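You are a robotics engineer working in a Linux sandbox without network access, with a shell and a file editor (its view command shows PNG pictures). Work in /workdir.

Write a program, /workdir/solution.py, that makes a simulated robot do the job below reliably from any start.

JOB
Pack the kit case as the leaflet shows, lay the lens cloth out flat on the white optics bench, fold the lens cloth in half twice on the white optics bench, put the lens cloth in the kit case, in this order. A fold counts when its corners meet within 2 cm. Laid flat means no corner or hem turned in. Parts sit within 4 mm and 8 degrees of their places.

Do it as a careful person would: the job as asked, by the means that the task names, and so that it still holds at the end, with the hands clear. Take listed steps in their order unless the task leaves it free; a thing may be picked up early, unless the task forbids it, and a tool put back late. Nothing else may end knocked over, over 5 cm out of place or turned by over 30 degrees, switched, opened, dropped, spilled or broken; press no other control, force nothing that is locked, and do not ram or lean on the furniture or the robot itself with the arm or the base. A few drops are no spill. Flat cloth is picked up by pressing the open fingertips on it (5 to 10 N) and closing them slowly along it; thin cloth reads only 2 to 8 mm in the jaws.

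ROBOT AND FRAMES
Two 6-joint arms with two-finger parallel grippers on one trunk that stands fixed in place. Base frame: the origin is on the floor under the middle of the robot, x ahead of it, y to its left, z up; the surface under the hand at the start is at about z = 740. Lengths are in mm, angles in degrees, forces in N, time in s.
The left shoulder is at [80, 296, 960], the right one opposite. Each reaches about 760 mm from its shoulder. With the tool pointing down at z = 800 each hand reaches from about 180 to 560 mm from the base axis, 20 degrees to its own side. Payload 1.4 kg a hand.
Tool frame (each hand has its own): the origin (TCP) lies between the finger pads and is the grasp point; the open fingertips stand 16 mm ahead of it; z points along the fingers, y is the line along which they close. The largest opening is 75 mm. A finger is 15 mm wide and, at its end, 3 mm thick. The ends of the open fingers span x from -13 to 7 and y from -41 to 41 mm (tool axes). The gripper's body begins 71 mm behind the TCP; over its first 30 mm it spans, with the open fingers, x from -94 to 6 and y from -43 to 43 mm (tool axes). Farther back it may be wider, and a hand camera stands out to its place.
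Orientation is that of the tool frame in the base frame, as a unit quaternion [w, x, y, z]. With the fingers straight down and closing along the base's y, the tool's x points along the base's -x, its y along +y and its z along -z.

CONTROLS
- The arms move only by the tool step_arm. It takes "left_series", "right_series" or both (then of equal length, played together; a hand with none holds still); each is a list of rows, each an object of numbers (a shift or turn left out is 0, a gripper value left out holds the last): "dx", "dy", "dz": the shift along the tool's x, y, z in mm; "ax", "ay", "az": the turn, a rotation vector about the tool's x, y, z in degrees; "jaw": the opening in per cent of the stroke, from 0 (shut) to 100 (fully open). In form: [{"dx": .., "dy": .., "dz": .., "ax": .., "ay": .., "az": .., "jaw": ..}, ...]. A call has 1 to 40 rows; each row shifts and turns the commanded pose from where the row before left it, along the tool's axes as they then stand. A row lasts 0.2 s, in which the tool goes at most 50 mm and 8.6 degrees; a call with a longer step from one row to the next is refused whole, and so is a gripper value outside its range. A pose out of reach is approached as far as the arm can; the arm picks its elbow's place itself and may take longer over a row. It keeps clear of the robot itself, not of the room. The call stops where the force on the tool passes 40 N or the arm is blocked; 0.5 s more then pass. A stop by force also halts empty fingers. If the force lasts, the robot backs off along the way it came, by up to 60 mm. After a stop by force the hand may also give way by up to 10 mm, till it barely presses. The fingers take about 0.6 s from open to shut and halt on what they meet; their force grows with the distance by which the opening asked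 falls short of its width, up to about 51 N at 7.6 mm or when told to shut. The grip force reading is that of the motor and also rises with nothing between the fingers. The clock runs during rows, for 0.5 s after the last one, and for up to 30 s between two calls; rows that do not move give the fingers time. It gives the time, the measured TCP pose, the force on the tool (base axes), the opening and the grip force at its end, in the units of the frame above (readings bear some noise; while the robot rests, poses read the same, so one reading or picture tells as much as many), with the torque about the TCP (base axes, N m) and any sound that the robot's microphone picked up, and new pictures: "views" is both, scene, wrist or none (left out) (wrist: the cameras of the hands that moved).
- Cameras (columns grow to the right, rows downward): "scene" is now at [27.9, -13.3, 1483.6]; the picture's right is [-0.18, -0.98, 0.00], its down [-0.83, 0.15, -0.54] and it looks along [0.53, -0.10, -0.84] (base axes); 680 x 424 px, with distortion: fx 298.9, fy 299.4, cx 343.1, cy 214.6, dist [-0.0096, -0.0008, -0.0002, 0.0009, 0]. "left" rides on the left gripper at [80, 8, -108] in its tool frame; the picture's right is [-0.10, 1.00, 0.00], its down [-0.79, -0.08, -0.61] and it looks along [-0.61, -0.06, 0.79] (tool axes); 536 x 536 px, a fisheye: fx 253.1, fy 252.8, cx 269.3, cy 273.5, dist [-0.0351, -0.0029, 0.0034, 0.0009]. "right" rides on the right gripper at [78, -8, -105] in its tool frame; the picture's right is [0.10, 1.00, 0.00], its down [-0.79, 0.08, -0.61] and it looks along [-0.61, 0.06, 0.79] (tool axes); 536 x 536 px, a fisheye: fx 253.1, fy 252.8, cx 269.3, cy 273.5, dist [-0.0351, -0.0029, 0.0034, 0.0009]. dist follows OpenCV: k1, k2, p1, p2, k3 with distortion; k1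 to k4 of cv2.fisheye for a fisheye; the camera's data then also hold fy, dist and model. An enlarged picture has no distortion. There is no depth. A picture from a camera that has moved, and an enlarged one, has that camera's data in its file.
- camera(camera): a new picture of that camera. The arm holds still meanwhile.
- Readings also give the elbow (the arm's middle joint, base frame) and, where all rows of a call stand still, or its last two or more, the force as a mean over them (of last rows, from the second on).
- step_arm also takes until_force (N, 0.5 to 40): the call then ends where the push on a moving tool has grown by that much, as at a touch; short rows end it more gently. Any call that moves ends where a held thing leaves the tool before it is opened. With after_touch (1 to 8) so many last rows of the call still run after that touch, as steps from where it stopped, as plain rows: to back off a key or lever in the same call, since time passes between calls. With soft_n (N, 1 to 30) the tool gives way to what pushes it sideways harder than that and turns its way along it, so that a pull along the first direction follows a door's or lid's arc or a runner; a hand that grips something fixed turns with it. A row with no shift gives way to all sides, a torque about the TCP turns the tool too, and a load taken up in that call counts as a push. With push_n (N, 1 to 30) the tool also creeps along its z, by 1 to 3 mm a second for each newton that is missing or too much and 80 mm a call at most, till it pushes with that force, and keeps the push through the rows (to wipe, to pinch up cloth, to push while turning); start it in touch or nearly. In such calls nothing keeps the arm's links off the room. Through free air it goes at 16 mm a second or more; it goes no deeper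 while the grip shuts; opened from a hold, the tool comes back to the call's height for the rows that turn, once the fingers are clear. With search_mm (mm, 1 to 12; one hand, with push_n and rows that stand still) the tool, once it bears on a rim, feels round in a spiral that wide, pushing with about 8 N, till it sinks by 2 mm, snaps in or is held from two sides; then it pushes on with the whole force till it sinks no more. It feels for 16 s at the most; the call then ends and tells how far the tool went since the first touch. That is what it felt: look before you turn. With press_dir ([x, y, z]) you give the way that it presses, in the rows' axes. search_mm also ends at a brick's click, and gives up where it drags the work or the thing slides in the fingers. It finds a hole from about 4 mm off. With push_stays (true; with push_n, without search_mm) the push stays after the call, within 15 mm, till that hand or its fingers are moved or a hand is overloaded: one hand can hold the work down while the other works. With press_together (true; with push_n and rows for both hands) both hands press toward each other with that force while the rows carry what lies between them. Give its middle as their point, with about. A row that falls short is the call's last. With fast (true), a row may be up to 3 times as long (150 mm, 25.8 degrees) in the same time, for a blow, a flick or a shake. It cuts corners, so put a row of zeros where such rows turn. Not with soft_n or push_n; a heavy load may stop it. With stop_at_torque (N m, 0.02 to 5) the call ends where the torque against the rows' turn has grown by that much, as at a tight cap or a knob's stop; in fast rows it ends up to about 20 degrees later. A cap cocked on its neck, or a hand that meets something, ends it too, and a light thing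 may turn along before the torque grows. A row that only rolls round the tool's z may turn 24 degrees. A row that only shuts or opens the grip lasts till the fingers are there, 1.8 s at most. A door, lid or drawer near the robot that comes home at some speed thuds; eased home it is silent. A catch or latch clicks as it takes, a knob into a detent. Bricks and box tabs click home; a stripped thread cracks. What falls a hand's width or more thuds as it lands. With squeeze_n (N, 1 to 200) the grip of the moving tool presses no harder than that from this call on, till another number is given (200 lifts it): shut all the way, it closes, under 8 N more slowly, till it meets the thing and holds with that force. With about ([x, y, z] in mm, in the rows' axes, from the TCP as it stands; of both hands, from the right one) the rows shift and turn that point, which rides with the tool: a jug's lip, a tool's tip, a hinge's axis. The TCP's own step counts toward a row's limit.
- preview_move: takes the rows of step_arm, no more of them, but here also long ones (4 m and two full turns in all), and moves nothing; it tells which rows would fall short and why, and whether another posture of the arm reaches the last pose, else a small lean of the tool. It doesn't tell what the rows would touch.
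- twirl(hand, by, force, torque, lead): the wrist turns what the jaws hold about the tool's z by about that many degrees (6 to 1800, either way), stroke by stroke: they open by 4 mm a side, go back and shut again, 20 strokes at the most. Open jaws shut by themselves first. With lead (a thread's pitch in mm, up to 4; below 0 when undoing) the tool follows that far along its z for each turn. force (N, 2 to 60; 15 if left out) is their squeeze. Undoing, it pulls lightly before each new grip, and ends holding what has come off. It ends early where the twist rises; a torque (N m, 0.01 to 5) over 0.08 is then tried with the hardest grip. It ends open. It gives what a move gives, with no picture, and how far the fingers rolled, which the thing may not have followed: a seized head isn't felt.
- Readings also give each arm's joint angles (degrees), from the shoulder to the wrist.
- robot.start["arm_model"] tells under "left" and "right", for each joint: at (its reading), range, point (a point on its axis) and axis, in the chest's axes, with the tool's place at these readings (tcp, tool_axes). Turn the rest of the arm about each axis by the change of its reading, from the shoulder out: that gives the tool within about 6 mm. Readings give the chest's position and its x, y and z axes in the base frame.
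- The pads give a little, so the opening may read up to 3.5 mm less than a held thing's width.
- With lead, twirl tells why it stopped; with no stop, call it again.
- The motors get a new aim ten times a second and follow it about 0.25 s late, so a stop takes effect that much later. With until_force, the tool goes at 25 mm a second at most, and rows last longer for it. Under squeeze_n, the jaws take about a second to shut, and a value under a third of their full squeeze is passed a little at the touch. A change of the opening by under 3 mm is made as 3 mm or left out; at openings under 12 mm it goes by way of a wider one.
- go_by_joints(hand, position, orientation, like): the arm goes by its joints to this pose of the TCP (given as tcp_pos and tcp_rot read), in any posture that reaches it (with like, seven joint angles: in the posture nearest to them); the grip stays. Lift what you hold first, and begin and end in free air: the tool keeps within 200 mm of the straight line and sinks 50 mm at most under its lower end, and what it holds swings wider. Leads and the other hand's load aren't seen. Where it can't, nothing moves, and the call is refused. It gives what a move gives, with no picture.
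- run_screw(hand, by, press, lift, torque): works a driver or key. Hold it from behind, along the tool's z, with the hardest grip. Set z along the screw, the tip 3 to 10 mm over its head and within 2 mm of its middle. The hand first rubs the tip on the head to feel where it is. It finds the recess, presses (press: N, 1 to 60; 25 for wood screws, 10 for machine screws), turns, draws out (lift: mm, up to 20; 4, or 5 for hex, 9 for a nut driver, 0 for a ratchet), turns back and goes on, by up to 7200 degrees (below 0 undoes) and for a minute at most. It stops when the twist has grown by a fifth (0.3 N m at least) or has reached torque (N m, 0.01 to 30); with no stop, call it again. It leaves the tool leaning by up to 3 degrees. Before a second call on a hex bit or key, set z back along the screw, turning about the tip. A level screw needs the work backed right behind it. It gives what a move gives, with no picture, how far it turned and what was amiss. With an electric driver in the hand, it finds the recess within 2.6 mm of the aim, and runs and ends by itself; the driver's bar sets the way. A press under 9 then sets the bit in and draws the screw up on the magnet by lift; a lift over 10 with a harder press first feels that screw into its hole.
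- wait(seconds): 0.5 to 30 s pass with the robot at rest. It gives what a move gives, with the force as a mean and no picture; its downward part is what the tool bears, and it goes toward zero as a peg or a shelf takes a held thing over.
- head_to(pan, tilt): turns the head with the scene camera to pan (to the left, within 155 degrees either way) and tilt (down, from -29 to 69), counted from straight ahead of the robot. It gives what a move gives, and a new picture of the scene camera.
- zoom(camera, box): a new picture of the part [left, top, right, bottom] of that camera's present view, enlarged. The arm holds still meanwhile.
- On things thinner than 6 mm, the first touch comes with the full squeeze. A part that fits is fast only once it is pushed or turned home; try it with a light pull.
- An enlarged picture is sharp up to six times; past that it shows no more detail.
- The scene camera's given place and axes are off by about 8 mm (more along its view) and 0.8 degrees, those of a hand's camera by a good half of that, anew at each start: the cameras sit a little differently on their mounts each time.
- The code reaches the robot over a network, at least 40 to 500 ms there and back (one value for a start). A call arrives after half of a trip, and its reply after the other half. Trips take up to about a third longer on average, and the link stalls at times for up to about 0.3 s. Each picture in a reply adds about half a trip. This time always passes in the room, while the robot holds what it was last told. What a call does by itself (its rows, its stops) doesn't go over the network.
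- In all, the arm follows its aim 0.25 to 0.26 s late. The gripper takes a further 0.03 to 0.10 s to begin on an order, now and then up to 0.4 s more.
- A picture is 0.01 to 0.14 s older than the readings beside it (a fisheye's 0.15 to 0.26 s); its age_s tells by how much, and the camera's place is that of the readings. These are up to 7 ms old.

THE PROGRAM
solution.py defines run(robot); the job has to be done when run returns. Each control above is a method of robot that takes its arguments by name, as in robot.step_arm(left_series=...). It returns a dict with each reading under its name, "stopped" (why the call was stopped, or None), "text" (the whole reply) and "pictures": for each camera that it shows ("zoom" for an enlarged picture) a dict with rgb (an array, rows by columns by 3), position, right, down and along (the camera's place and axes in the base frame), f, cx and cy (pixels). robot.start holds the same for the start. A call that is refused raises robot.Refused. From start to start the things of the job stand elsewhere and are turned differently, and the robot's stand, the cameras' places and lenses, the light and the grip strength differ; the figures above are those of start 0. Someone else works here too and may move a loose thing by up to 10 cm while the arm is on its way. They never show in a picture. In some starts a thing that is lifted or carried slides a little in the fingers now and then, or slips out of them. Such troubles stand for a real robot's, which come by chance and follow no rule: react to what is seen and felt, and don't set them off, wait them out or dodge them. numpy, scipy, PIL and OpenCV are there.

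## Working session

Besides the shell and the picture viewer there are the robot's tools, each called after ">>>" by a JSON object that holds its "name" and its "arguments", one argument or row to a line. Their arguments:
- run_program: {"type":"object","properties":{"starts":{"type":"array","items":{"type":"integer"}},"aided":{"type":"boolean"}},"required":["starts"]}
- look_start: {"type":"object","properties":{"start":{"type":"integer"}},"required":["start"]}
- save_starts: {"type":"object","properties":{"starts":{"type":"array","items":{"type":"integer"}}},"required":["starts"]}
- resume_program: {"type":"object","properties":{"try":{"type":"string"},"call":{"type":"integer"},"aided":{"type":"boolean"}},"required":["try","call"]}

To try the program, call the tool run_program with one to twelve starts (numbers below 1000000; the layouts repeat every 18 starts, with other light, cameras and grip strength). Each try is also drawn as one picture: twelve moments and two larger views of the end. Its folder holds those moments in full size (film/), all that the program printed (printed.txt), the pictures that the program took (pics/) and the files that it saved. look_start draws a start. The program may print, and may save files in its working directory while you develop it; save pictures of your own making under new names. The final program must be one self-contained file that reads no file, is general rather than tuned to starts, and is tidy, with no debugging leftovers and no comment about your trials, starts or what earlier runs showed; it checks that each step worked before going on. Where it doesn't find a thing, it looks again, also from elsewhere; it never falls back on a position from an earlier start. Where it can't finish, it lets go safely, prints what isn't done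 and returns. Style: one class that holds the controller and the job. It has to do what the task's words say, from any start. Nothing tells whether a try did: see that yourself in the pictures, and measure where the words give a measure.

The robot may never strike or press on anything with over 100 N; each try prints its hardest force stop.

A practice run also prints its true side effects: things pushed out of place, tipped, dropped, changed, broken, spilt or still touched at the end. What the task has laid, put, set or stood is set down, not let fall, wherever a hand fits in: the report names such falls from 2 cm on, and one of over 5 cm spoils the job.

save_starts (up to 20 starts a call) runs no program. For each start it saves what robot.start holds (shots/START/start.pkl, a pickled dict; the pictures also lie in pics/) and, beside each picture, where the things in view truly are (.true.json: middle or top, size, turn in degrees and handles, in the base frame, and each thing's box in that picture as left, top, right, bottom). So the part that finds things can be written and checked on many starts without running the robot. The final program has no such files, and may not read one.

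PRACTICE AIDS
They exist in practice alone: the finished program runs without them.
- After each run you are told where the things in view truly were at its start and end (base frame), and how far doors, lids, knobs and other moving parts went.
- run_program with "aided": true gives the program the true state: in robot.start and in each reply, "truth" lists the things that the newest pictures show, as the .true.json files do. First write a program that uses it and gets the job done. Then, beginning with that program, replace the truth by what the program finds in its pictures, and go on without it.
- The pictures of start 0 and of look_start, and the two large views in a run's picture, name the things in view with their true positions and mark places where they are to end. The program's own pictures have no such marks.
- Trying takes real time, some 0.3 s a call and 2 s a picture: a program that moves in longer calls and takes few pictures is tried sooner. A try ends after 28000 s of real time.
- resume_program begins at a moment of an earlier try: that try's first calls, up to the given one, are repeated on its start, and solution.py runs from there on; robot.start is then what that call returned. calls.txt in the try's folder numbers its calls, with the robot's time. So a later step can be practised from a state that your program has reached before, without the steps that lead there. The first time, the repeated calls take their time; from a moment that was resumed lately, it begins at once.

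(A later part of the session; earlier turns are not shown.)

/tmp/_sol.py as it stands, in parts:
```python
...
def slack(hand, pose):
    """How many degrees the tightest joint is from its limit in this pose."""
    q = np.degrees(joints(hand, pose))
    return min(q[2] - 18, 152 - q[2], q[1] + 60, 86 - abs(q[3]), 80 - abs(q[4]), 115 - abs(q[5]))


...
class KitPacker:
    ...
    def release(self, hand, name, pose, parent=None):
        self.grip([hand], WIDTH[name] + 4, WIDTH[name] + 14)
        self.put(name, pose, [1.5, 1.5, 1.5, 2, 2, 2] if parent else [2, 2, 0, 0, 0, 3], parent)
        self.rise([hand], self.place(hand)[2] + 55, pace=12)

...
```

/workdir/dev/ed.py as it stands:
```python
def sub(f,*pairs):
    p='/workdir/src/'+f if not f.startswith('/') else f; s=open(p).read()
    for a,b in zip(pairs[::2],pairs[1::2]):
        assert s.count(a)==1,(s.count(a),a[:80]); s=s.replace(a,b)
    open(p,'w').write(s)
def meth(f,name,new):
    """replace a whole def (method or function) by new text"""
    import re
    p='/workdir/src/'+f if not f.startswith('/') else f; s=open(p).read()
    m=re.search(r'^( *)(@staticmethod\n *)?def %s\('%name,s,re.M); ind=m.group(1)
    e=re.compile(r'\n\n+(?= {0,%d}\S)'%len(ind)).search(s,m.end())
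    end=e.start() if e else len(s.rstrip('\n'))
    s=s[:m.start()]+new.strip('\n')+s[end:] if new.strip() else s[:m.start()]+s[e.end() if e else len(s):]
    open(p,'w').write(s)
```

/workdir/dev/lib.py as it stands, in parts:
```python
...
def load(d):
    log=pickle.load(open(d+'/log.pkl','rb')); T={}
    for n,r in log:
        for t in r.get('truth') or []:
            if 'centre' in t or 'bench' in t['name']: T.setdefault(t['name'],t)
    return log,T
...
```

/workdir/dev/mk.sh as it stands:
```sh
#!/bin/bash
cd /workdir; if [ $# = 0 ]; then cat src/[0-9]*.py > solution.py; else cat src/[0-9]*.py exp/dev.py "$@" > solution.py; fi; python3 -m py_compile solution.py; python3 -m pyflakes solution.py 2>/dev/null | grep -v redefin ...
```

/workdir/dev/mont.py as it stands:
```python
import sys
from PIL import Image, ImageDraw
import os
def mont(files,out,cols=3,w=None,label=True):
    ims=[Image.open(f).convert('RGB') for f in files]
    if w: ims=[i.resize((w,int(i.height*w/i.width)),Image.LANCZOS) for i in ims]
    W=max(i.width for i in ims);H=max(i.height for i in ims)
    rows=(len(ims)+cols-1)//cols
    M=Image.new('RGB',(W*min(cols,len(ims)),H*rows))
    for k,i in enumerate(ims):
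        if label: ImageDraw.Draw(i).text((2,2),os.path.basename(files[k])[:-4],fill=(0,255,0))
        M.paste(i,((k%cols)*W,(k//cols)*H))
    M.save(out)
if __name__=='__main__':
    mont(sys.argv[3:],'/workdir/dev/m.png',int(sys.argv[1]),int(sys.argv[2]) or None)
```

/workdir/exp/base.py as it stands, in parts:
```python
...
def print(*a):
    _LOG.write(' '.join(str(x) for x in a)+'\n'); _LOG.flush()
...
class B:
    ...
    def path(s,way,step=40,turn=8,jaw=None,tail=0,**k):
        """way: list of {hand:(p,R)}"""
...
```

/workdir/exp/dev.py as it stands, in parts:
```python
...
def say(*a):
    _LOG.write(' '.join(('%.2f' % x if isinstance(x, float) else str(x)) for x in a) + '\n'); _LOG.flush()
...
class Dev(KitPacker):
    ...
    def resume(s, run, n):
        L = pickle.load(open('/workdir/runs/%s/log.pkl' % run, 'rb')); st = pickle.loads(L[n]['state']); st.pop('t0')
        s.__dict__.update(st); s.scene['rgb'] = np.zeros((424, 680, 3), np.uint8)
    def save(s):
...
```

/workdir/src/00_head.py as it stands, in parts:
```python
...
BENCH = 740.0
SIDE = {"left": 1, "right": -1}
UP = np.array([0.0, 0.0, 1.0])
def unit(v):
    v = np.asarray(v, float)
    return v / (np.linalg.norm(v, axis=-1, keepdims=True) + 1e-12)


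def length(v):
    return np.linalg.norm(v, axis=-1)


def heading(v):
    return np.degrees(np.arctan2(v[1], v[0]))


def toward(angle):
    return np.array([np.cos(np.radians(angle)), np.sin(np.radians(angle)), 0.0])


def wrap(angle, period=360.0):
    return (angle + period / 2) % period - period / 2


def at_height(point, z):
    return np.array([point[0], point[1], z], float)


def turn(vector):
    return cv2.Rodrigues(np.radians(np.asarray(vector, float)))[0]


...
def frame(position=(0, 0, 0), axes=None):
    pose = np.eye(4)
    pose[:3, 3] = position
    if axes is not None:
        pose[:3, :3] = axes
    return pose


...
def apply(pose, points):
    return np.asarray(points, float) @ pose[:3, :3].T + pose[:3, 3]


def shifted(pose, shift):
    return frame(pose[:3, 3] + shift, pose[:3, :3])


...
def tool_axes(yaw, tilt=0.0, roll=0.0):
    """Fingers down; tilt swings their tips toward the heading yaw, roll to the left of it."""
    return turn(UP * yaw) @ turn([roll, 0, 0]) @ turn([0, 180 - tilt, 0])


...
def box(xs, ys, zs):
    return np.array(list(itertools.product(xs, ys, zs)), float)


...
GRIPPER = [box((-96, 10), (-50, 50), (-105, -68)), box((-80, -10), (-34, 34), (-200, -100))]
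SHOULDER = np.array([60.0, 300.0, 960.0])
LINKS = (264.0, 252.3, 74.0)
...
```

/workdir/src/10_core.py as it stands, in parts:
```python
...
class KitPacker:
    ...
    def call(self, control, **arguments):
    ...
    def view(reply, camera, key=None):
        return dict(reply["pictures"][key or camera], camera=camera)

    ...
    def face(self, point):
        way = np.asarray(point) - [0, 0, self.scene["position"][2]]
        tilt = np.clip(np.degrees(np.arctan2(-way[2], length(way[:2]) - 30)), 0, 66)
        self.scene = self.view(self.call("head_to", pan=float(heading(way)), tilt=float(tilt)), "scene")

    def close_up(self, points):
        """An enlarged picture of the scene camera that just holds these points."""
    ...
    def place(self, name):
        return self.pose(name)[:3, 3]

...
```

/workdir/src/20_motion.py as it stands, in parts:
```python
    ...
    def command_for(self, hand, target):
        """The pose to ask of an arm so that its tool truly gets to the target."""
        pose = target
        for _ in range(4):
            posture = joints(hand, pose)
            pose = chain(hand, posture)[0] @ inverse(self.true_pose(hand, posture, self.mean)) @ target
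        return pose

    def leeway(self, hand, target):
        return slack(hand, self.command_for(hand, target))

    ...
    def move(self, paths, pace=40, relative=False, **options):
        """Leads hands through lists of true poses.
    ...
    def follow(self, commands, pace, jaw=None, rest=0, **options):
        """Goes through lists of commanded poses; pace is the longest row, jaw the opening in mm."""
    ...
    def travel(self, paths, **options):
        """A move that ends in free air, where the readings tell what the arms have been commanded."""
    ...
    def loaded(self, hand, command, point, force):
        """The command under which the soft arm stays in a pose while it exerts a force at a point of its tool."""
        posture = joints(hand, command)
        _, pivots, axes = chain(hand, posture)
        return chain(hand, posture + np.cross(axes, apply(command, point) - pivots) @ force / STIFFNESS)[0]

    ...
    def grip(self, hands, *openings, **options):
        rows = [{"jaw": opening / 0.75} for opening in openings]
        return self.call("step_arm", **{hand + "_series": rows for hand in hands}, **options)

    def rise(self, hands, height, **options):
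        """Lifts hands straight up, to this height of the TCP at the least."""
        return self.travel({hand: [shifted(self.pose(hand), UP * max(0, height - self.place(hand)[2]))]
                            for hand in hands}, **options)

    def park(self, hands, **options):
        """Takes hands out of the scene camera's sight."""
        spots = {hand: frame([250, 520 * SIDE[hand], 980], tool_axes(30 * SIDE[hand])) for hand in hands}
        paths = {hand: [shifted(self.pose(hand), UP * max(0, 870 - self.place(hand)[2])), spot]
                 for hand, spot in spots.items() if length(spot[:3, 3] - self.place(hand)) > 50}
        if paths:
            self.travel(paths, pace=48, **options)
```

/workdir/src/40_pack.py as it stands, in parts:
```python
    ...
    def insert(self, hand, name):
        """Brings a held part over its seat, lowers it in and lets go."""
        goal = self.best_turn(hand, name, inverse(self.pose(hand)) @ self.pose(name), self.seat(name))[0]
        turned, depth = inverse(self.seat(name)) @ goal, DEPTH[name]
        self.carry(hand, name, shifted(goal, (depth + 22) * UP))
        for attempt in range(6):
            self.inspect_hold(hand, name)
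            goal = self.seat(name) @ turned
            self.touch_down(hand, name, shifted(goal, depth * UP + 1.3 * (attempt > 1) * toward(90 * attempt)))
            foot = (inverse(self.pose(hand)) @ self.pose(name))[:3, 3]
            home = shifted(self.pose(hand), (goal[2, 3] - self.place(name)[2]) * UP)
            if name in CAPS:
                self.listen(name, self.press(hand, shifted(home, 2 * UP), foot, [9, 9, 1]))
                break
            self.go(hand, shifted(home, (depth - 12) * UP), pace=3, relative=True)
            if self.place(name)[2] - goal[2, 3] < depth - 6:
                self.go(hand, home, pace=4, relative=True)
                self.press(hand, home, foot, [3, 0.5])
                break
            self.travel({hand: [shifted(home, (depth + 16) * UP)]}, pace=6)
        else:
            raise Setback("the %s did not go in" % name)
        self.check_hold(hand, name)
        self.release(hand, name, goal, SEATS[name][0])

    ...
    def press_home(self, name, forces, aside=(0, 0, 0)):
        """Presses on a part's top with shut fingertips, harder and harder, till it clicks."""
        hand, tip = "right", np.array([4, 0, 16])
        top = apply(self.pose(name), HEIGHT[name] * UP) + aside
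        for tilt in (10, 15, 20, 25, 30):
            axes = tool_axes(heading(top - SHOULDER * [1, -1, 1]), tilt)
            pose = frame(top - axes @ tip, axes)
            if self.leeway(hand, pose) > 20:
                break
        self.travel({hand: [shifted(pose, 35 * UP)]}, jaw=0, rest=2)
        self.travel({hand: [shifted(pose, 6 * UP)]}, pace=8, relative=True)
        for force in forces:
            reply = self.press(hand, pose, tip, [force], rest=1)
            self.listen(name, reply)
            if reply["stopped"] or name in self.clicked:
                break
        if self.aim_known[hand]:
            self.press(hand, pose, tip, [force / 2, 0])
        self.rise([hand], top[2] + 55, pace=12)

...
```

View /workdir/dev/m.png

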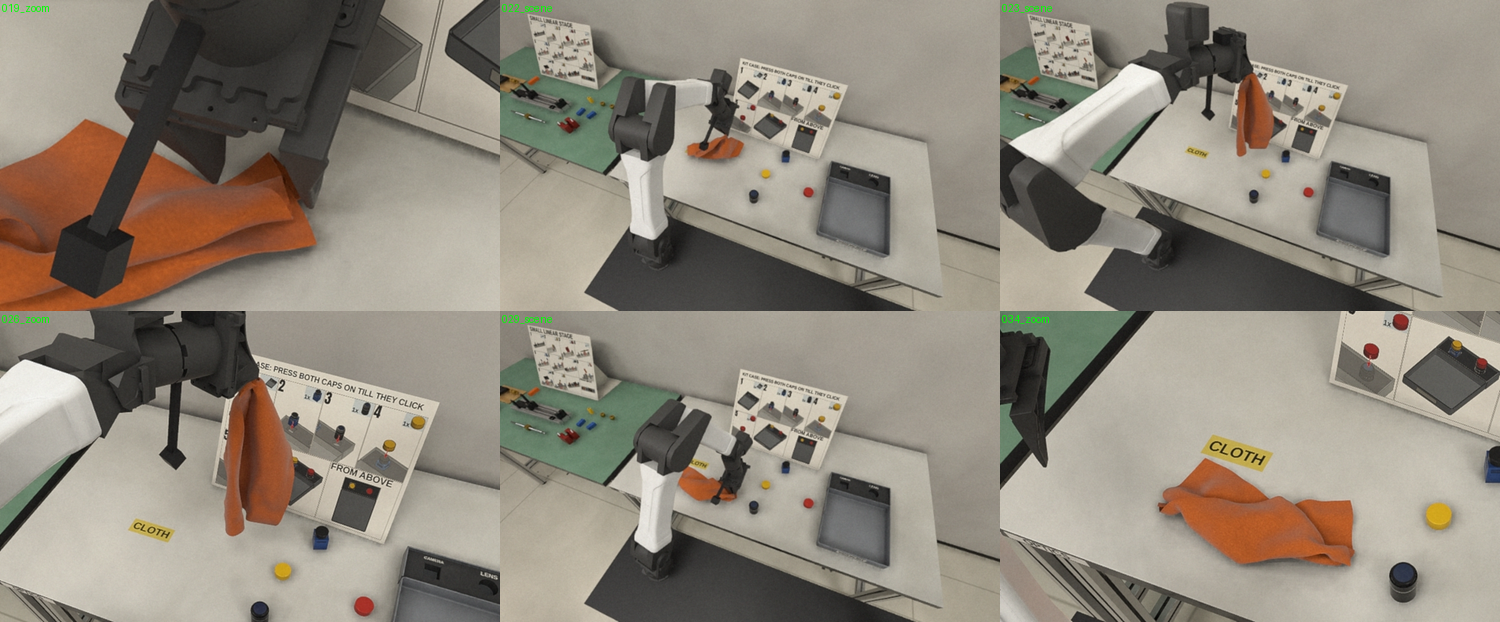

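```bash
cd /workdir; python3 - <<'E'
import sys; sys.path.insert(0,'dev')
from ed import *
meth('20_motion.py','press','''
    def press(self, poses, point, forces, **options):
        """Hands press straight down with one force after the other; point is where, in the tool frame."""
        steps = {hand: [self.loaded(hand, self.command_for(hand, pose), point, -force * UP) for force in forces]
                 for hand, pose in poses.items()}
        return self.follow(steps, 10, **options)
''')
sub('40_pack.py','self.press(hand, shifted(home, 2 * UP), foot,','self.press({hand: shifted(home, 2 * UP)}, foot,','self.press(hand, home, foot,','self.press({hand: home}, foot,',
'reply = self.press(hand, pose, tip,','reply = self.press({hand: pose}, tip,','self.press(hand, pose, tip, [force / 2','self.press({hand: pose}, tip, [force / 2')
sub('00_head.py','SHOULDER = ','TIP = np.array([0.0, 0.0, 16.0])\nSHOULDER = ')
E
cat > src/50_cloth.py <<'E'

    # ------------------------------------------------------------------ handling cloth

    def tip(self, hand):
        return apply(self.pose(hand), TIP)

    def reaching(self, hand, point, yaw, least=0):
        """A pose with the fingertips at a point, leaning away from the shoulder as far as the reach needs."""
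        across = toward(heading(point - SHOULDER * [1, SIDE[hand], 1]) - 90)
        turns = [turn(lean * across) @ tool_axes(yaw) for lean in range(least, 91, 5)]
        poses = [frame(point - axes @ TIP, axes) for axes in turns]
        return max(poses, key=lambda pose: min(self.leeway(hand, pose), 8))

    def upright(self, hand, point, yaw):
        """A pose with both fingertips level at a point, tilted no more than the reach needs."""
        turns = [tool_axes(yaw, tilt) for tilt in (8, 14, 0, 20, 26, -8, 32, 38)]
        poses = [frame(point - axes @ TIP, axes) for axes in turns]
        return max(poses, key=lambda pose: min(self.leeway(hand, pose), 14))

    def pinch(self, poses, span, force=7):
        """Presses the open fingertips on the cloth and closes them slowly."""
        self.rise(poses, BENCH + 90)
        self.travel({hand: [shifted(pose, 75 * UP), shifted(pose, 30 * UP)] for hand, pose in poses.items()}, jaw=span)
        self.move({hand: [pose] for hand, pose in poses.items()}, pace=10)
        self.press(poses, TIP, [force])
        self.grip(poses, *np.arange(span - 5, 4, -5), 0, 0, squeeze_n=200)
        self.press(poses, TIP, [0])

    def lead(self, ways, pace=30, **options):
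        """Leads fingertips through lists of (point, yaw)."""
        paths = {hand: [self.reaching(hand, np.asarray(point, float), *turned) for point, *turned in way]
                 for hand, way in ways.items()}
        return self.travel(paths, pace=pace, **options)
E
cat >> exp/dev.py <<'E'
def _cl(s, tag='', at=None, half=230):
    at = np.array([420, 60, 740.]) if at is None else np.array(at, float)
    v = s.close_up(at + box((-half, half), (-half, half), (0,))); t = s.T['lens cloth']; s.npic += 1
    im = v['rgb'][..., ::-1].copy(); cv2.putText(im, '%d %s' % (len(s.log) - 1, tag), (5, 22), 0, .8, (255, 0, 0), 2); cv2.imwrite('c%02d.png' % s.npic, im)
    c = np.array(t['own_corners']) + (s.place('case') - s.T['kit case']['centre']) * [1, 1, 0]
    say('CLOTH', len(s.log) - 1, tag, c.round().astype(int).tolist(), t['lies_open'], t['top_z'], 'sides', length(c - np.roll(c, -1, 0)).round(), {k: v for k, v in t.items() if k not in ('name', 'centre', 'corners', 'top_z', 'own_corners', 'lies_open', 'box')} or '')
    return c
Dev.cl = _cl
E
cat > exp/e7.py <<'E'
def main(k):
    k.resume('010_start4',102); k.park(SIDE); k.face([450,80,740]); L,R='left','right'
    c=k.cl('start',[480,280,740],150); mid=c.mean(0); p=at_height(c[2]+unit(mid-c[2])*20,740)
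    k.pinch({L:k.upright(L,p,heading(c[2]-mid))},40); k.cl('pinched',p,80)
    k.lead({L:[([480,200,950],-30),([400,50,1160],-30),([400,-90,1160],-30)]},rest=3); k.cl('hang',[400,-90,950],200)
    k.lead({L:[([400,30,1030],-30),([400,200,860],-30),([400,360,750],-30)]}); c=k.cl('laid',[400,150,740],200)
    j=min((1,3),key=lambda j:c[j][2]); mid=(c[0]+c[2])/2; out=unit((c[j]-mid)*[1,1,0]); p=at_height(c[j]-out*18,740)
    k.pinch({R:k.upright(R,p,wrap(heading(out)-45,180)+45)},40); k.cl('pinched',p,120)
    y=heading(k.pose(R)[:3,1])-90
    k.lead({L:[([400,250,900],-30),([450,150,1060],-30)],R:[([400,30,900],y),([450,-80,1060],30)]},rest=2); k.cl('up',[450,30,900],200)
    for w in (245,260,275):
        k.lead({R:[([450,150-w,1060],30)]},pace=8,rest=1); k.cl('w%d'%w,[450,30,900],200)
    k.lead({L:[([590,160,1045],-30),([540,160,1000],-30),([290,160,760],-30),([280,160,744],-30)],R:[([590,-90,1045],30),([540,-90,1000],30),([290,-90,760],30),([280,-90,744],30)]},pace=25); k.cl('down')
    k.grip(SIDE,20,40); k.rise(SIDE,830,pace=15); k.park(SIDE); k.cl('free')
E
dev/mk.sh exp/e7.py
cat > dev/v.sh <<'E'
#!/bin/bash
# v.sh [run prefix] [cols] [width]: montage of c*.png + CLOTH lines of the newest run
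cd /workdir; d=$(ls -d runs/${1}* | tail -1); echo $d; grep -E "CLOTH|Error|SETB|REACH|stopped|File|NOTE" $d/out.txt | cut -c1-170; python3 dev/mont.py ${2:-4} ${3:-400} $d/c[0-9]*.png
E
chmod +x dev/v.sh
```

```text
(no output)
```

>>> {"name": "resume_program", "arguments": {
  "try": "010_start4",
  "call": 102,
  "aided": true
}}

```text
start 4: the program ran to its end; ended at 278 s after 35 calls; force stops 0; side effects: lens cloth on the floor; picture: runs/011_start4/film.png
truly, at the start (base frame, mm): vision camera middle [477.0, -101.0, 765.0], turned 147.0 degrees; camera lens middle [536.0, 35.0, 765.0], turned -97.0 degrees; dust cap middle [482.0, 60.0, 748.0], turned -76.0 degrees; lens cap middle [574.0, -24.0, 748.0], turned 88.0 degrees; lens cloth middle [486.0, 295.0, 760.0], its own corners [[434.0, 344.0, 741.0], [494.0, 303.0, 741.0], [594.0, 205.0, 741.0], [458.0, 271.0, 774.0]], 19% lying open; white optics bench top [555.0, 70.0, 740.0], turned -90.0 degrees; kit case top [410.0, -255.0, 744.0], turned -90.0 degrees; kit case middle [448.0, -255.0, 757.0], turned -90.0 degrees
truly, at the end (base frame, mm): vision camera middle [556.0, -202.0, 769.0], turned 89.0 degrees; camera lens middle [556.0, -308.0, 769.0], turned -127.0 degrees; dust cap middle [556.0, -202.0, 798.0], turned -106.0 degrees; lens cap middle [556.0, -308.0, 797.0], turned 54.0 degrees; lens cloth middle [264.0, -15.0, 18.0], its own corners [[333.0, -136.0, 1.0], [224.0, -132.0, 1.0], [189.0, 82.0, 54.0], [360.0, 90.0, 12.0]], 36% lying open; white optics bench top [555.0, 70.0, 740.0], turned -90.0 degrees; kit case top [410.0, -255.0, 744.0], turned -90.0 degrees; kit case middle [448.0, -255.0, 757.0], turned -90.0 degrees
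```

```bash
cd /workdir; dev/v.sh
```

```text
runs/011_start4
CLOTH 3 start [[443, 332, 741], [503, 291, 741], [603, 193, 741], [467, 259, 774]] 0.19 794.00 sides [ 73. 140. 155.  84.] 
CLOTH 10 pinched [[443, 332, 741], [503, 291, 741], [608, 201, 741], [483, 252, 777]] 0.18 792.00 sides [ 73. 138. 140.  96.] 
CLOTH 12 hang [[334, -87, 842], [353, -84, 863], [470, -107, 1063], [452, -98, 1033]] 0.13 1169.00 sides [ 28. 233.  36. 225.] 
CLOTH 14 laid [[311, 91, 741], [340, 99, 744], [424, 264, 742], [405, 245, 743]] 0.39 776.00 sides [ 30. 185.  27. 180.] 
CLOTH 21 pinched [[335, 87, 741], [365, 106, 743], [427, 267, 754], [408, 249, 759]] 0.34 769.00 sides [ 36. 173.  27. 179.] 
CLOTH 23 up [[473, -51, 864], [398, -61, 969], [457, 4, 1075], [426, -6, 1055]] 0.18 1080.00 sides [129. 138.  38. 202.] 
CLOTH 25 w245 [[472, -56, 867], [400, -74, 971], [417, 5, 1036], [387, 32, 973]] 0.18 1081.00 sides [128. 104.  75. 162.] 
CLOTH 27 w260 [[468, -51, 869], [399, -80, 973], [418, 0, 1037], [383, 31, 973]] 0.18 1083.00 sides [128. 104.  79. 157.] 
CLOTH 29 w275 [[467, -62, 872], [399, -88, 974], [415, -6, 1037], [383, 23, 976]] 0.18 1086.00 sides [125. 105.  75. 158.] 
CLOTH 31 down [[470, -56, 745], [292, -69, 741], [262, 7, 761], [318, 116, 741]] 0.46 777.00 sides [179.  84. 124. 230.] 
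CLOTH 35 free [[342, -148, 1], [233, -144, 1], [198, 70, 54], [369, 78, 12]] 0.36 63.00 sides [109. 223. 176. 228.] 
```

View /workdir/dev/m.png

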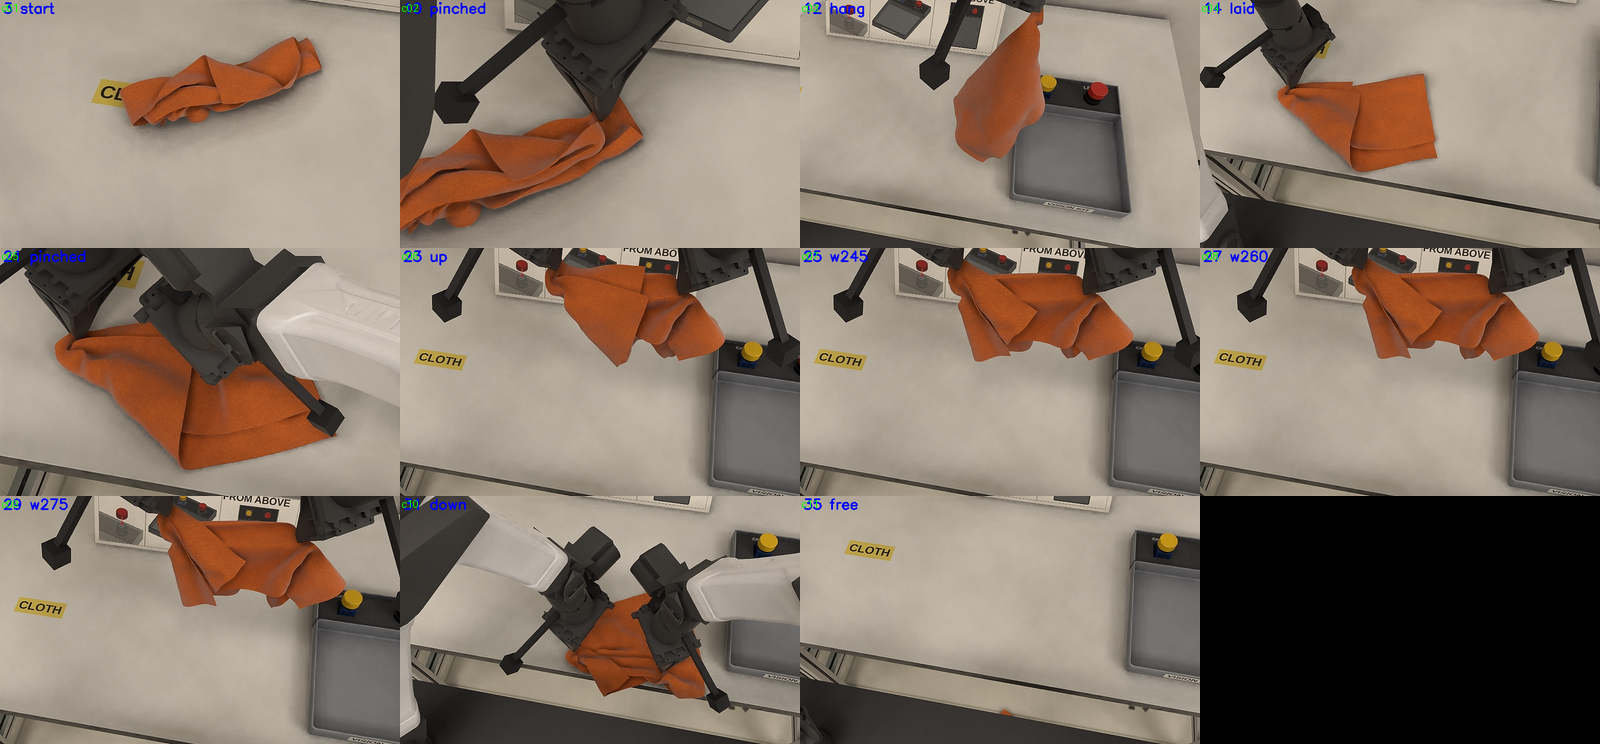

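```bash
cd /workdir; grep -vE "zoom|CLOTH" runs/011_start4/out.txt | cut -c1-90 | sed -n '4,9p;13,30p'; ls runs/011_start4/film; python3 dev/mont.py 3 500 $(ls runs/011_start4/film/*.png | sed -n '10,12p')
```

```text
5 t215/13 l [585.2 210.7 790.2] yaw -37 tilt 14 F [0 0 0] op 40.0    
6 t216/17 l [584.6 210.4 759.9] yaw -37 tilt 14 F [0 0 1] op 40.0    
7 t218/23 l [583.7 210.8 756.7] yaw -37 tilt 14 F [-2  1  7] op 39.8    
8 t222/36 l [583.1 208.5 757.2] yaw -37 tilt 14 F [-1 -1  7] op 2.2 squee=200   
9 t223/44 l [585.3 208.7 760.2] yaw -37 tilt 14 F [ 2 -1  1] op 2.2    
11 t229/70 l [ 391.9  -78.1 1167.3] yaw -37 tilt 54 F [ 0  0 -1] op 2.2    
17 t242/143 r [395.9 220.5 759.3] yaw 61 tilt 39 F [-1 -2  2] op 40.2    
18 t244/155 r [393.7 220.3 756.4] yaw 61 tilt 38 F [ 0 -2  8] op 40.2    
19 t253/192 r [393.7 220.6 756.7] yaw 61 tilt 39 F [1 0 7] op 3.0 squee=200   
20 t255/203 r [395.1 223.3 760.6] yaw 61 tilt 39 F [2 4 1] op 2.6    
22 t260/222 l [ 446.5  123.  1079.5] yaw -32 tilt 39 F [ 0 -6  0] op 2.2    
22 t260/222 r [ 438.7  -52.3 1072.4] yaw 35 tilt 38 F [-1  7 -1] op 1.9    
24 t262/228 r [ 438.2  -59.4 1074.5] yaw 35 tilt 38 F [-1  8  0] op 1.9    
26 t263/234 r [ 438.   -66.9 1077. ] yaw 36 tilt 39 F [0 9 0] op 1.9    
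28 t265/242 r [ 437.   -75.7 1078.3] yaw 37 tilt 39 F [-2 10 -2] op 1.9    
30 t271/268 l [301.9 122.  767. ] yaw -30 tilt 9 F [ 1 -5  1] op 2.2    
30 t271/268 r [292.6 -49.1 769.2] yaw 32 tilt 10 F [0 7 0] op 1.9    
32 t273/278 l [278.7 156.9 761.9] yaw -30 tilt 1 F [ 0  0 -1] op 40.3    
32 t273/278 r [281.6 -85.3 763.3] yaw 30 tilt 1 F [-1  0  0] op 39.8    
33 t275/284 l [277.  158.2 827.9] yaw -30 tilt 1 F [0 0 0] op 40.3    
33 t275/284 r [281.8 -86.5 828.2] yaw 30 tilt 1 F [0 1 0] op 39.8    
34 t278/292 l [249.1 521.7 979.9] yaw 30 tilt 0 F [-1 -2 -1] op 40.3    
34 t278/292 r [ 253.5 -520.   981.2] yaw -30 tilt 0 F [-1  2 -2] op 39.8    
00_0s.png
01_18s.png
02_37s.png
03_55s.png
04_75s.png
05_94s.png
06_118s.png
07_141s.png
08_168s.png
09_202s.png
10_235s.png
11_278s.png
```

View /workdir/dev/m.png

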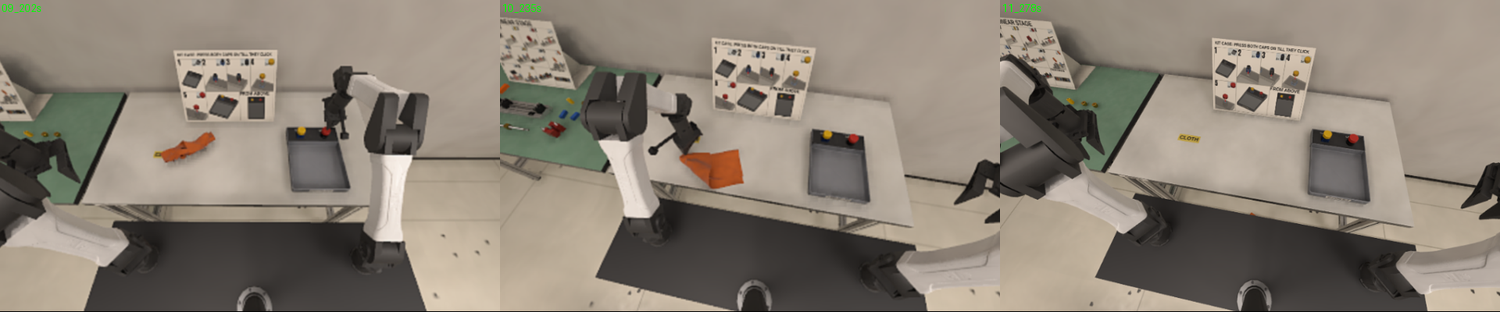

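```bash
cd /workdir; sed -n '1,2p;$p' runs/011_start4/calls.txt
cat > exp/e8.py <<'E'
def main(k):
    k.resume('011_start4',14); L,R='left','right'
    k.grip([L],20,40); k.rise([L],830,pace=15)
    c=k.cl('start',[380,150,740],150); out=unit([-1,-1.1,0]); p=at_height(c[0]-out*14,740); say('NOTE',k.leeway(L,k.upright(L,p,-42)))
    P={L:k.upright(L,p,-42)}
    k.travel({L:[shifted(P[L],75*UP),shifted(P[L],30*UP)]},jaw=30); k.move({L:[P[L]]},pace=10); k.press(P,TIP,[7])
    def w(tag):
        v=k.view(k.call('zoom',camera='left',box=[200,200,330,330]),'left','zoom'); k.npic+=1; cv2.imwrite('c%02d.png'%k.npic,cv2.resize(v['rgb'][...,::-1],(680,680))[128:552])
    w('');
    k.grip([L],25,20,15,squeeze_n=200); w('')
    k.grip([L],10,5,0,0); w('')
    k.press(P,TIP,[0]); k.rise([L],800,pace=15); w('')
    k.lead({L:[([420,100,950],-30),([430,0,1150],-30),([430,-90,1150],-30)]},rest=3); k.cl('hang',[430,-90,950],200)
    k.lead({L:[([430,30,1030],-30),([430,200,860],-30),([430,360,750],-30)]}); c=k.cl('laid',[430,150,740],200)
    k.lead({L:[([430,250,950],0),([430,0,1150],50),([430,-90,1150],50)]},rest=3); k.cl('hang',[430,-90,950],200)
    k.lead({L:[([430,30,1030],60),([430,200,860],70),([430,360,750],80)]}); c=k.cl('laid',[430,150,740],200)
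E
dev/mk.sh exp/e8.py
```

```text
1 2.9 s step_arm
2 4.2 s head_to
137 277.8 s zoom
```

```bash
cd /workdir; python3 - <<'E'
import sys,pickle; sys.path.insert(0,'dev')
from ed import *
sub('/workdir/exp/dev.py',"st.pop('t0')\n","st.pop('t0'); st.pop('npic')\n        s.log = [dict(name='pad', r={})] * n + s.log\n")
L=pickle.load(open('runs/011_start4/log.pkl','rb')); pickle.dump([dict(name='pad',r={})]*102+L,open('runs/011_start4/log.pkl','wb'))
sub('/workdir/exp/e8.py',"'011_start4',14","'011_start4',116")
E
dev/mk.sh exp/e8.py
```

```text
(no output)
```

>>> {"name": "resume_program", "arguments": {
  "try": "011_start4",
  "call": 116,
  "aided": true
}}

```text
start 4: the program ran to its end; ended at 278 s after 22 calls; force stops 0; side effects: lens cloth is still touched; picture: runs/012_start4/film.png
truly, at the start (base frame, mm): vision camera middle [477.0, -101.0, 765.0], turned 147.0 degrees; camera lens middle [536.0, 35.0, 765.0], turned -97.0 degrees; dust cap middle [482.0, 60.0, 748.0], turned -76.0 degrees; lens cap middle [574.0, -24.0, 748.0], turned 88.0 degrees; lens cloth middle [486.0, 295.0, 760.0], its own corners [[434.0, 344.0, 741.0], [494.0, 303.0, 741.0], [594.0, 205.0, 741.0], [458.0, 271.0, 774.0]], 19% lying open; white optics bench top [555.0, 70.0, 740.0], turned -90.0 degrees; kit case top [410.0, -255.0, 744.0], turned -90.0 degrees; kit case middle [448.0, -255.0, 757.0], turned -90.0 degrees
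truly, at the end (base frame, mm): vision camera middle [556.0, -202.0, 769.0], turned 89.0 degrees; camera lens middle [556.0, -308.0, 769.0], turned -127.0 degrees; dust cap middle [556.0, -202.0, 798.0], turned -106.0 degrees; lens cap middle [556.0, -308.0, 797.0], turned 54.0 degrees; lens cloth middle [416.0, 172.0, 751.0], its own corners [[411.0, 366.0, 751.0], [464.0, 210.0, 741.0], [456.0, -21.0, 752.0], [367.0, 156.0, 741.0]], 39% lying open; white optics bench top [555.0, 70.0, 740.0], turned -90.0 degrees; kit case top [410.0, -255.0, 744.0], turned -90.0 degrees; leaflet middle [749.0, 117.0, 873.0], turned -90.0 degrees; kit case middle [448.0, -255.0, 757.0], turned -90.0 degrees
```

```bash
cd /workdir; dev/v.sh "" 3 500
```

```text
runs/012_start4
CLOTH 119 start [[311, 91, 741], [340, 99, 744], [423, 264, 743], [402, 243, 743]] 0.40 772.00 sides [ 30. 185.  30. 177.] 
NOTE 43.73
CLOTH 132 hang [[422, -87, 1141], [420, -118, 861], [403, -86, 741], [455, -22, 876]] 0.11 1146.00 sides [282. 125. 158. 275.] 
CLOTH 134 laid [[417, 359, 753], [492, 103, 744], [315, -17, 741], [481, 159, 741]] 0.51 766.00 sides [267. 214. 242. 210.] 
CLOTH 136 hang [[422, -93, 1146], [429, -65, 865], [446, -67, 753], [361, -81, 886]] 0.09 1154.00 sides [282. 113. 158. 267.] 
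CLOTH 138 laid [[420, 354, 751], [473, 198, 741], [465, -33, 752], [376, 144, 741]] 0.39 767.00 sides [165. 231. 198. 215.] 
```

View /workdir/dev/m.png

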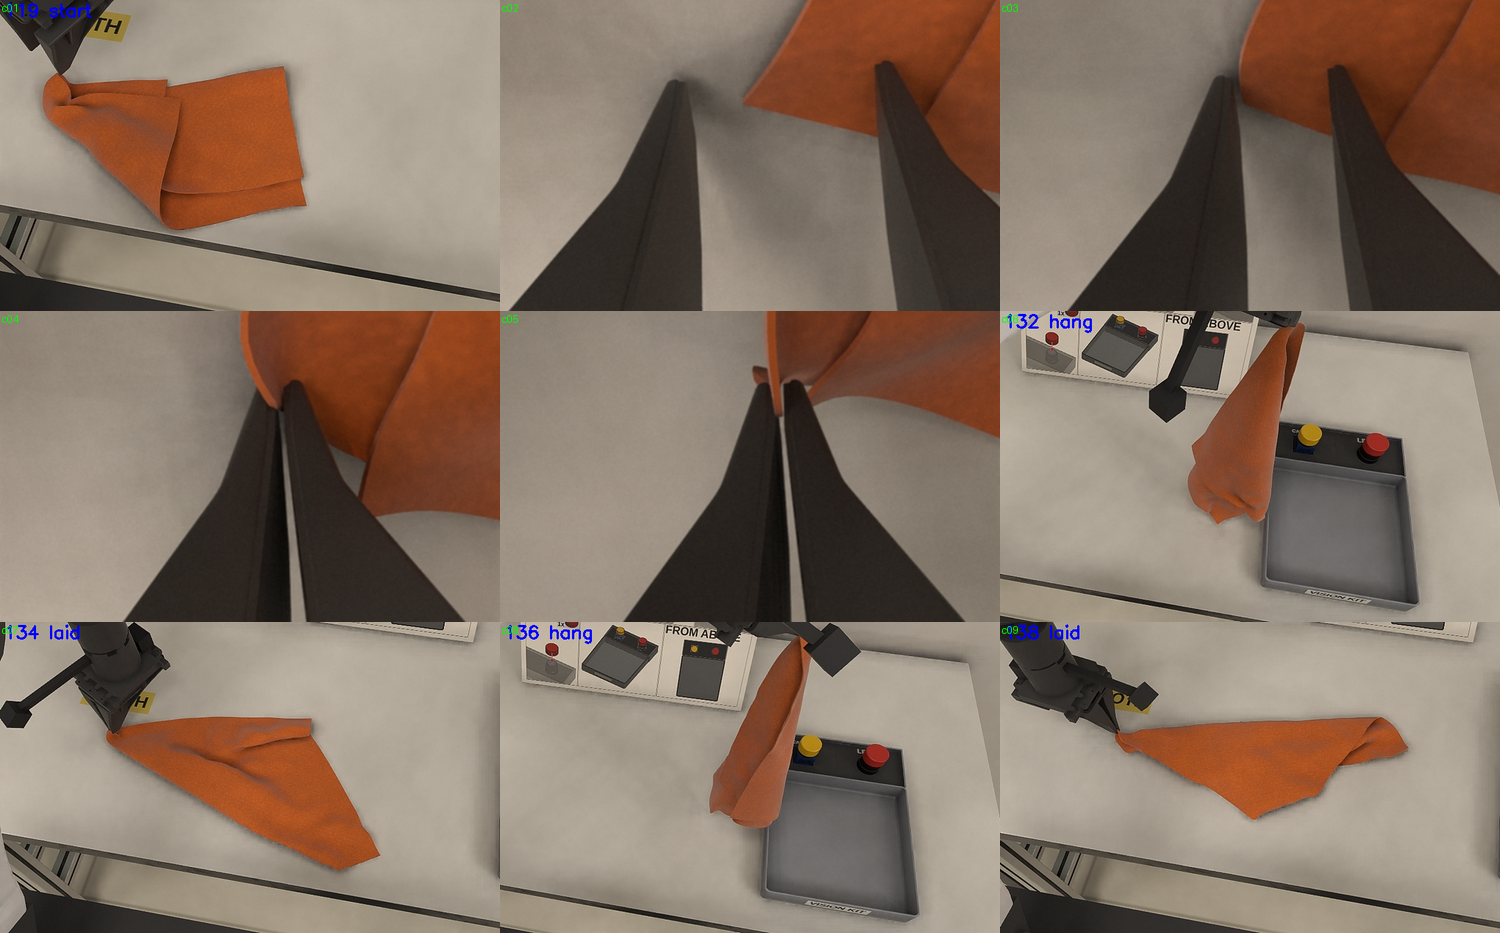

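```bash
cd /workdir
cat > exp/e9.py <<'E'
def main(k):
    k.resume('012_start4',134); L,R='left','right'
    c=k.cl('start',[430,150,740],200); o=-55; p=at_height(c[1]-toward(o)*10,740)
    k.pinch({R:k.upright(R,p,o+90)},30); k.cl('pinched',p,120)
    def both(*way,y=50,**kw): k.lead({h:[([x,y+SIDE[h]*w/2,z],SIDE[h]*yaw) for x,z,w,yaw in way] for h in SIDE},**kw)
    both((450,900,220,-20),y=150); both((450,1070,220,20),rest=2); k.cl('up',[450,50,900],200)
    for w in (260,280,295):
        both((450,1070,w,45),pace=8,rest=1); k.cl('w%d'%w,[450,50,900],200); say('NOTE',length(k.tip(L)-k.tip(R)),k.reply['left_contact_force'])
    both((620,1060,280,45),(580,1010,280,45),(335,765,280,45),(320,744,275,45),pace=25); k.cl('down')
    k.grip(SIDE,12,20); k.rise(SIDE,830,pace=15); k.cl('open'); k.park(SIDE); k.cl('free')
E
dev/mk.sh exp/e9.py
```

```text
(no output)
```

>>> {"name": "resume_program", "arguments": {
  "try": "012_start4",
  "call": 134,
  "aided": true
}}

```text
start 4: the program ran to its end; ended at 314 s after 24 calls; force stops 0; side effects: none; picture: runs/013_start4/film.png
truly, at the start (base frame, mm): vision camera middle [477.0, -101.0, 765.0], turned 147.0 degrees; camera lens middle [536.0, 35.0, 765.0], turned -97.0 degrees; dust cap middle [482.0, 60.0, 748.0], turned -76.0 degrees; lens cap middle [574.0, -24.0, 748.0], turned 88.0 degrees; lens cloth middle [486.0, 295.0, 760.0], its own corners [[434.0, 344.0, 741.0], [494.0, 303.0, 741.0], [594.0, 205.0, 741.0], [458.0, 271.0, 774.0]], 19% lying open; white optics bench top [555.0, 70.0, 740.0], turned -90.0 degrees; kit case top [410.0, -255.0, 744.0], turned -90.0 degrees; kit case middle [448.0, -255.0, 757.0], turned -90.0 degrees
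truly, at the end (base frame, mm): vision camera middle [556.0, -202.0, 769.0], turned 89.0 degrees; camera lens middle [556.0, -308.0, 769.0], turned -127.0 degrees; dust cap middle [556.0, -202.0, 798.0], turned -106.0 degrees; lens cap middle [556.0, -308.0, 797.0], turned 54.0 degrees; lens cloth middle [391.0, 48.0, 745.0], its own corners [[318.0, 191.0, 747.0], [319.0, -90.0, 753.0], [497.0, -119.0, 743.0], [542.0, 175.0, 741.0]], 77% lying open; white optics bench top [555.0, 70.0, 740.0], turned -90.0 degrees; kit case top [410.0, -255.0, 744.0], turned -90.0 degrees; kit case middle [448.0, -255.0, 757.0], turned -90.0 degrees
```

```bash
cd /workdir; dev/v.sh "" 3 500
```

```text
runs/013_start4
CLOTH 135 start [[417, 359, 753], [495, 104, 743], [315, -17, 741], [481, 159, 741]] 0.51 766.00 sides [267. 217. 242. 210.] 
CLOTH 142 pinched [[417, 359, 752], [490, 122, 770], [316, -16, 741], [482, 159, 741]] 0.51 770.00 sides [249. 224. 241. 211.] 
CLOTH 145 up [[439, 159, 1063], [457, -70, 1084], [481, -99, 824], [449, 168, 790]] 0.25 1084.00 sides [231. 263. 271. 273.] 
CLOTH 147 w260 [[438, 174, 1066], [454, -92, 1085], [463, -115, 828], [436, 166, 794]] 0.18 1085.00 sides [267. 258. 284. 272.] 
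NOTE 255.23 [0.6, -1.3, 0.1]
CLOTH 149 w280 [[439, 178, 1069], [453, -94, 1086], [458, -115, 830], [436, 168, 796]] 0.18 1086.00 sides [273. 257. 286. 273.] 
NOTE 263.33 [1.4, -1.9, 0.2]
CLOTH 151 w295 [[438, 179, 1069], [451, -96, 1089], [456, -118, 833], [434, 165, 796]] 0.18 1089.00 sides [276. 257. 286. 273.] 
NOTE 267.89 [0.1, -3.4, 0.4]
CLOTH 153 down [[317, 173, 748], [338, -91, 768], [506, -131, 742], [551, 163, 741]] 0.76 770.00 sides [266. 175. 297. 234.] 
CLOTH 156 open [[327, 179, 747], [328, -102, 753], [506, -131, 743], [551, 163, 741]] 0.77 764.00 sides [281. 181. 297. 225.] 
CLOTH 158 free [[327, 179, 747], [328, -102, 753], [506, -131, 743], [551, 163, 741]] 0.77 764.00 sides [281. 181. 297. 225.] 
```

View /workdir/dev/m.png

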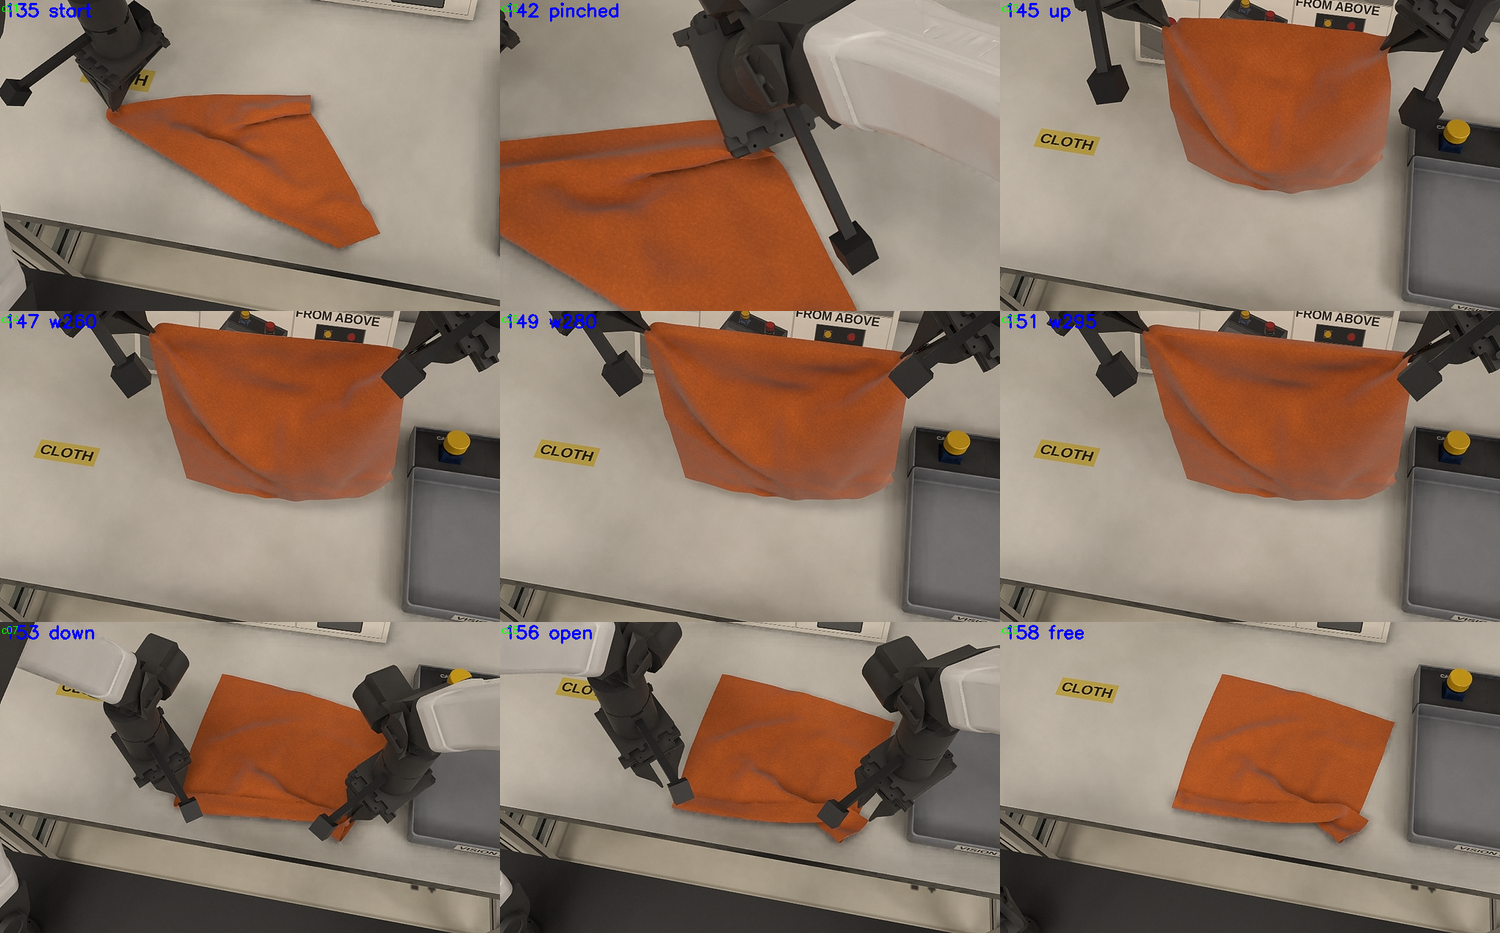

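```bash
cd /workdir
cat > exp/e10.py <<'E'
def main(k):
    k.resume('013_start4',158); L,R='left','right'
    def both(*way,y=50,**kw): k.lead({h:[([x,y+SIDE[h]*w/2,z],SIDE[h]*yaw,lean) for x,z,w,yaw,lean in way] for h in SIDE},**kw)
    def far(c):
        f=c[np.argsort(-c[:,0])[:2]]; f=f[np.argsort(-f[:,1])]; a=heading(f[0]-f[1])-90
        k.pinch({h:k.upright(h,at_height(p-5*toward(a+45*SIDE[h]),740),a-45*SIDE[h]) for h,p in zip(SIDE,f)},30)
    far(k.cl('start')); k.cl('pinched')
    both((520,900,262,-70,0),(560,1060,270,-90,0),(625,1050,272,-90,0),rest=3); k.cl('up',[520,50,900],200)
    both((590,1000,272,-95,40),(350,775,272,-130,40),(325,745,272,-130,40),pace=20); k.cl('down')
    k.grip(SIDE,10); both((305,760,310,-130,40),(300,830,330,-90,20),pace=15); c=k.cl('open')
    k.park(SIDE); c=k.cl('free')
E
dev/mk.sh exp/e10.py
python3 - <<'E'
import json,glob,numpy as np
for s in range(18):
    T={t['name']:t for g in glob.glob(f'/workdir/shots/{s}/pics/*.true.json') for t in json.load(open(g)) if 'centre' in t or 'bench' in t['name']}
    b=T['white optics bench']['top']; l=T.get('leaflet')
    print((s,b[0]-295,b[1]-215,l and (l['centre'][0]-78-b[0]+295,l['centre'][1],l['yaw']+90)),end=' ')
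E
```

```text
Traceback (most recent call last):
  File "<stdin>", line 3, in <module>
TypeError: string indices must be integers, not 'str'
```

>>> {"name": "resume_program", "arguments": {
  "try": "013_start4",
  "call": 158,
  "aided": true
}}

```text
start 4: the program ran to its end; ended at 345 s after 17 calls; force stops 0; side effects: lens cloth is still touched; picture: runs/014_start4/film.png
truly, at the start (base frame, mm): vision camera middle [477.0, -101.0, 765.0], turned 147.0 degrees; camera lens middle [536.0, 35.0, 765.0], turned -97.0 degrees; dust cap middle [482.0, 60.0, 748.0], turned -76.0 degrees; lens cap middle [574.0, -24.0, 748.0], turned 88.0 degrees; lens cloth middle [486.0, 295.0, 760.0], its own corners [[434.0, 344.0, 741.0], [494.0, 303.0, 741.0], [594.0, 205.0, 741.0], [458.0, 271.0, 774.0]], 19% lying open; white optics bench top [555.0, 70.0, 740.0], turned -90.0 degrees; kit case top [410.0, -255.0, 744.0], turned -90.0 degrees; kit case middle [448.0, -255.0, 757.0], turned -90.0 degrees
truly, at the end (base frame, mm): vision camera middle [556.0, -202.0, 769.0], turned 89.0 degrees; camera lens middle [556.0, -308.0, 769.0], turned -127.0 degrees; dust cap middle [556.0, -202.0, 798.0], turned -106.0 degrees; lens cap middle [556.0, -308.0, 797.0], turned 54.0 degrees; lens cloth middle [394.0, 48.0, 744.0], its own corners [[317.0, 195.0, 743.0], [336.0, -89.0, 752.0], [499.0, -114.0, 746.0], [547.0, 173.0, 741.0]], 78% lying open; white optics bench top [555.0, 70.0, 740.0], turned -90.0 degrees; kit case top [410.0, -255.0, 744.0], turned -90.0 degrees; kit case middle [448.0, -255.0, 757.0], turned -90.0 degrees; leaflet middle [749.0, 117.0, 873.0], turned -90.0 degrees
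```

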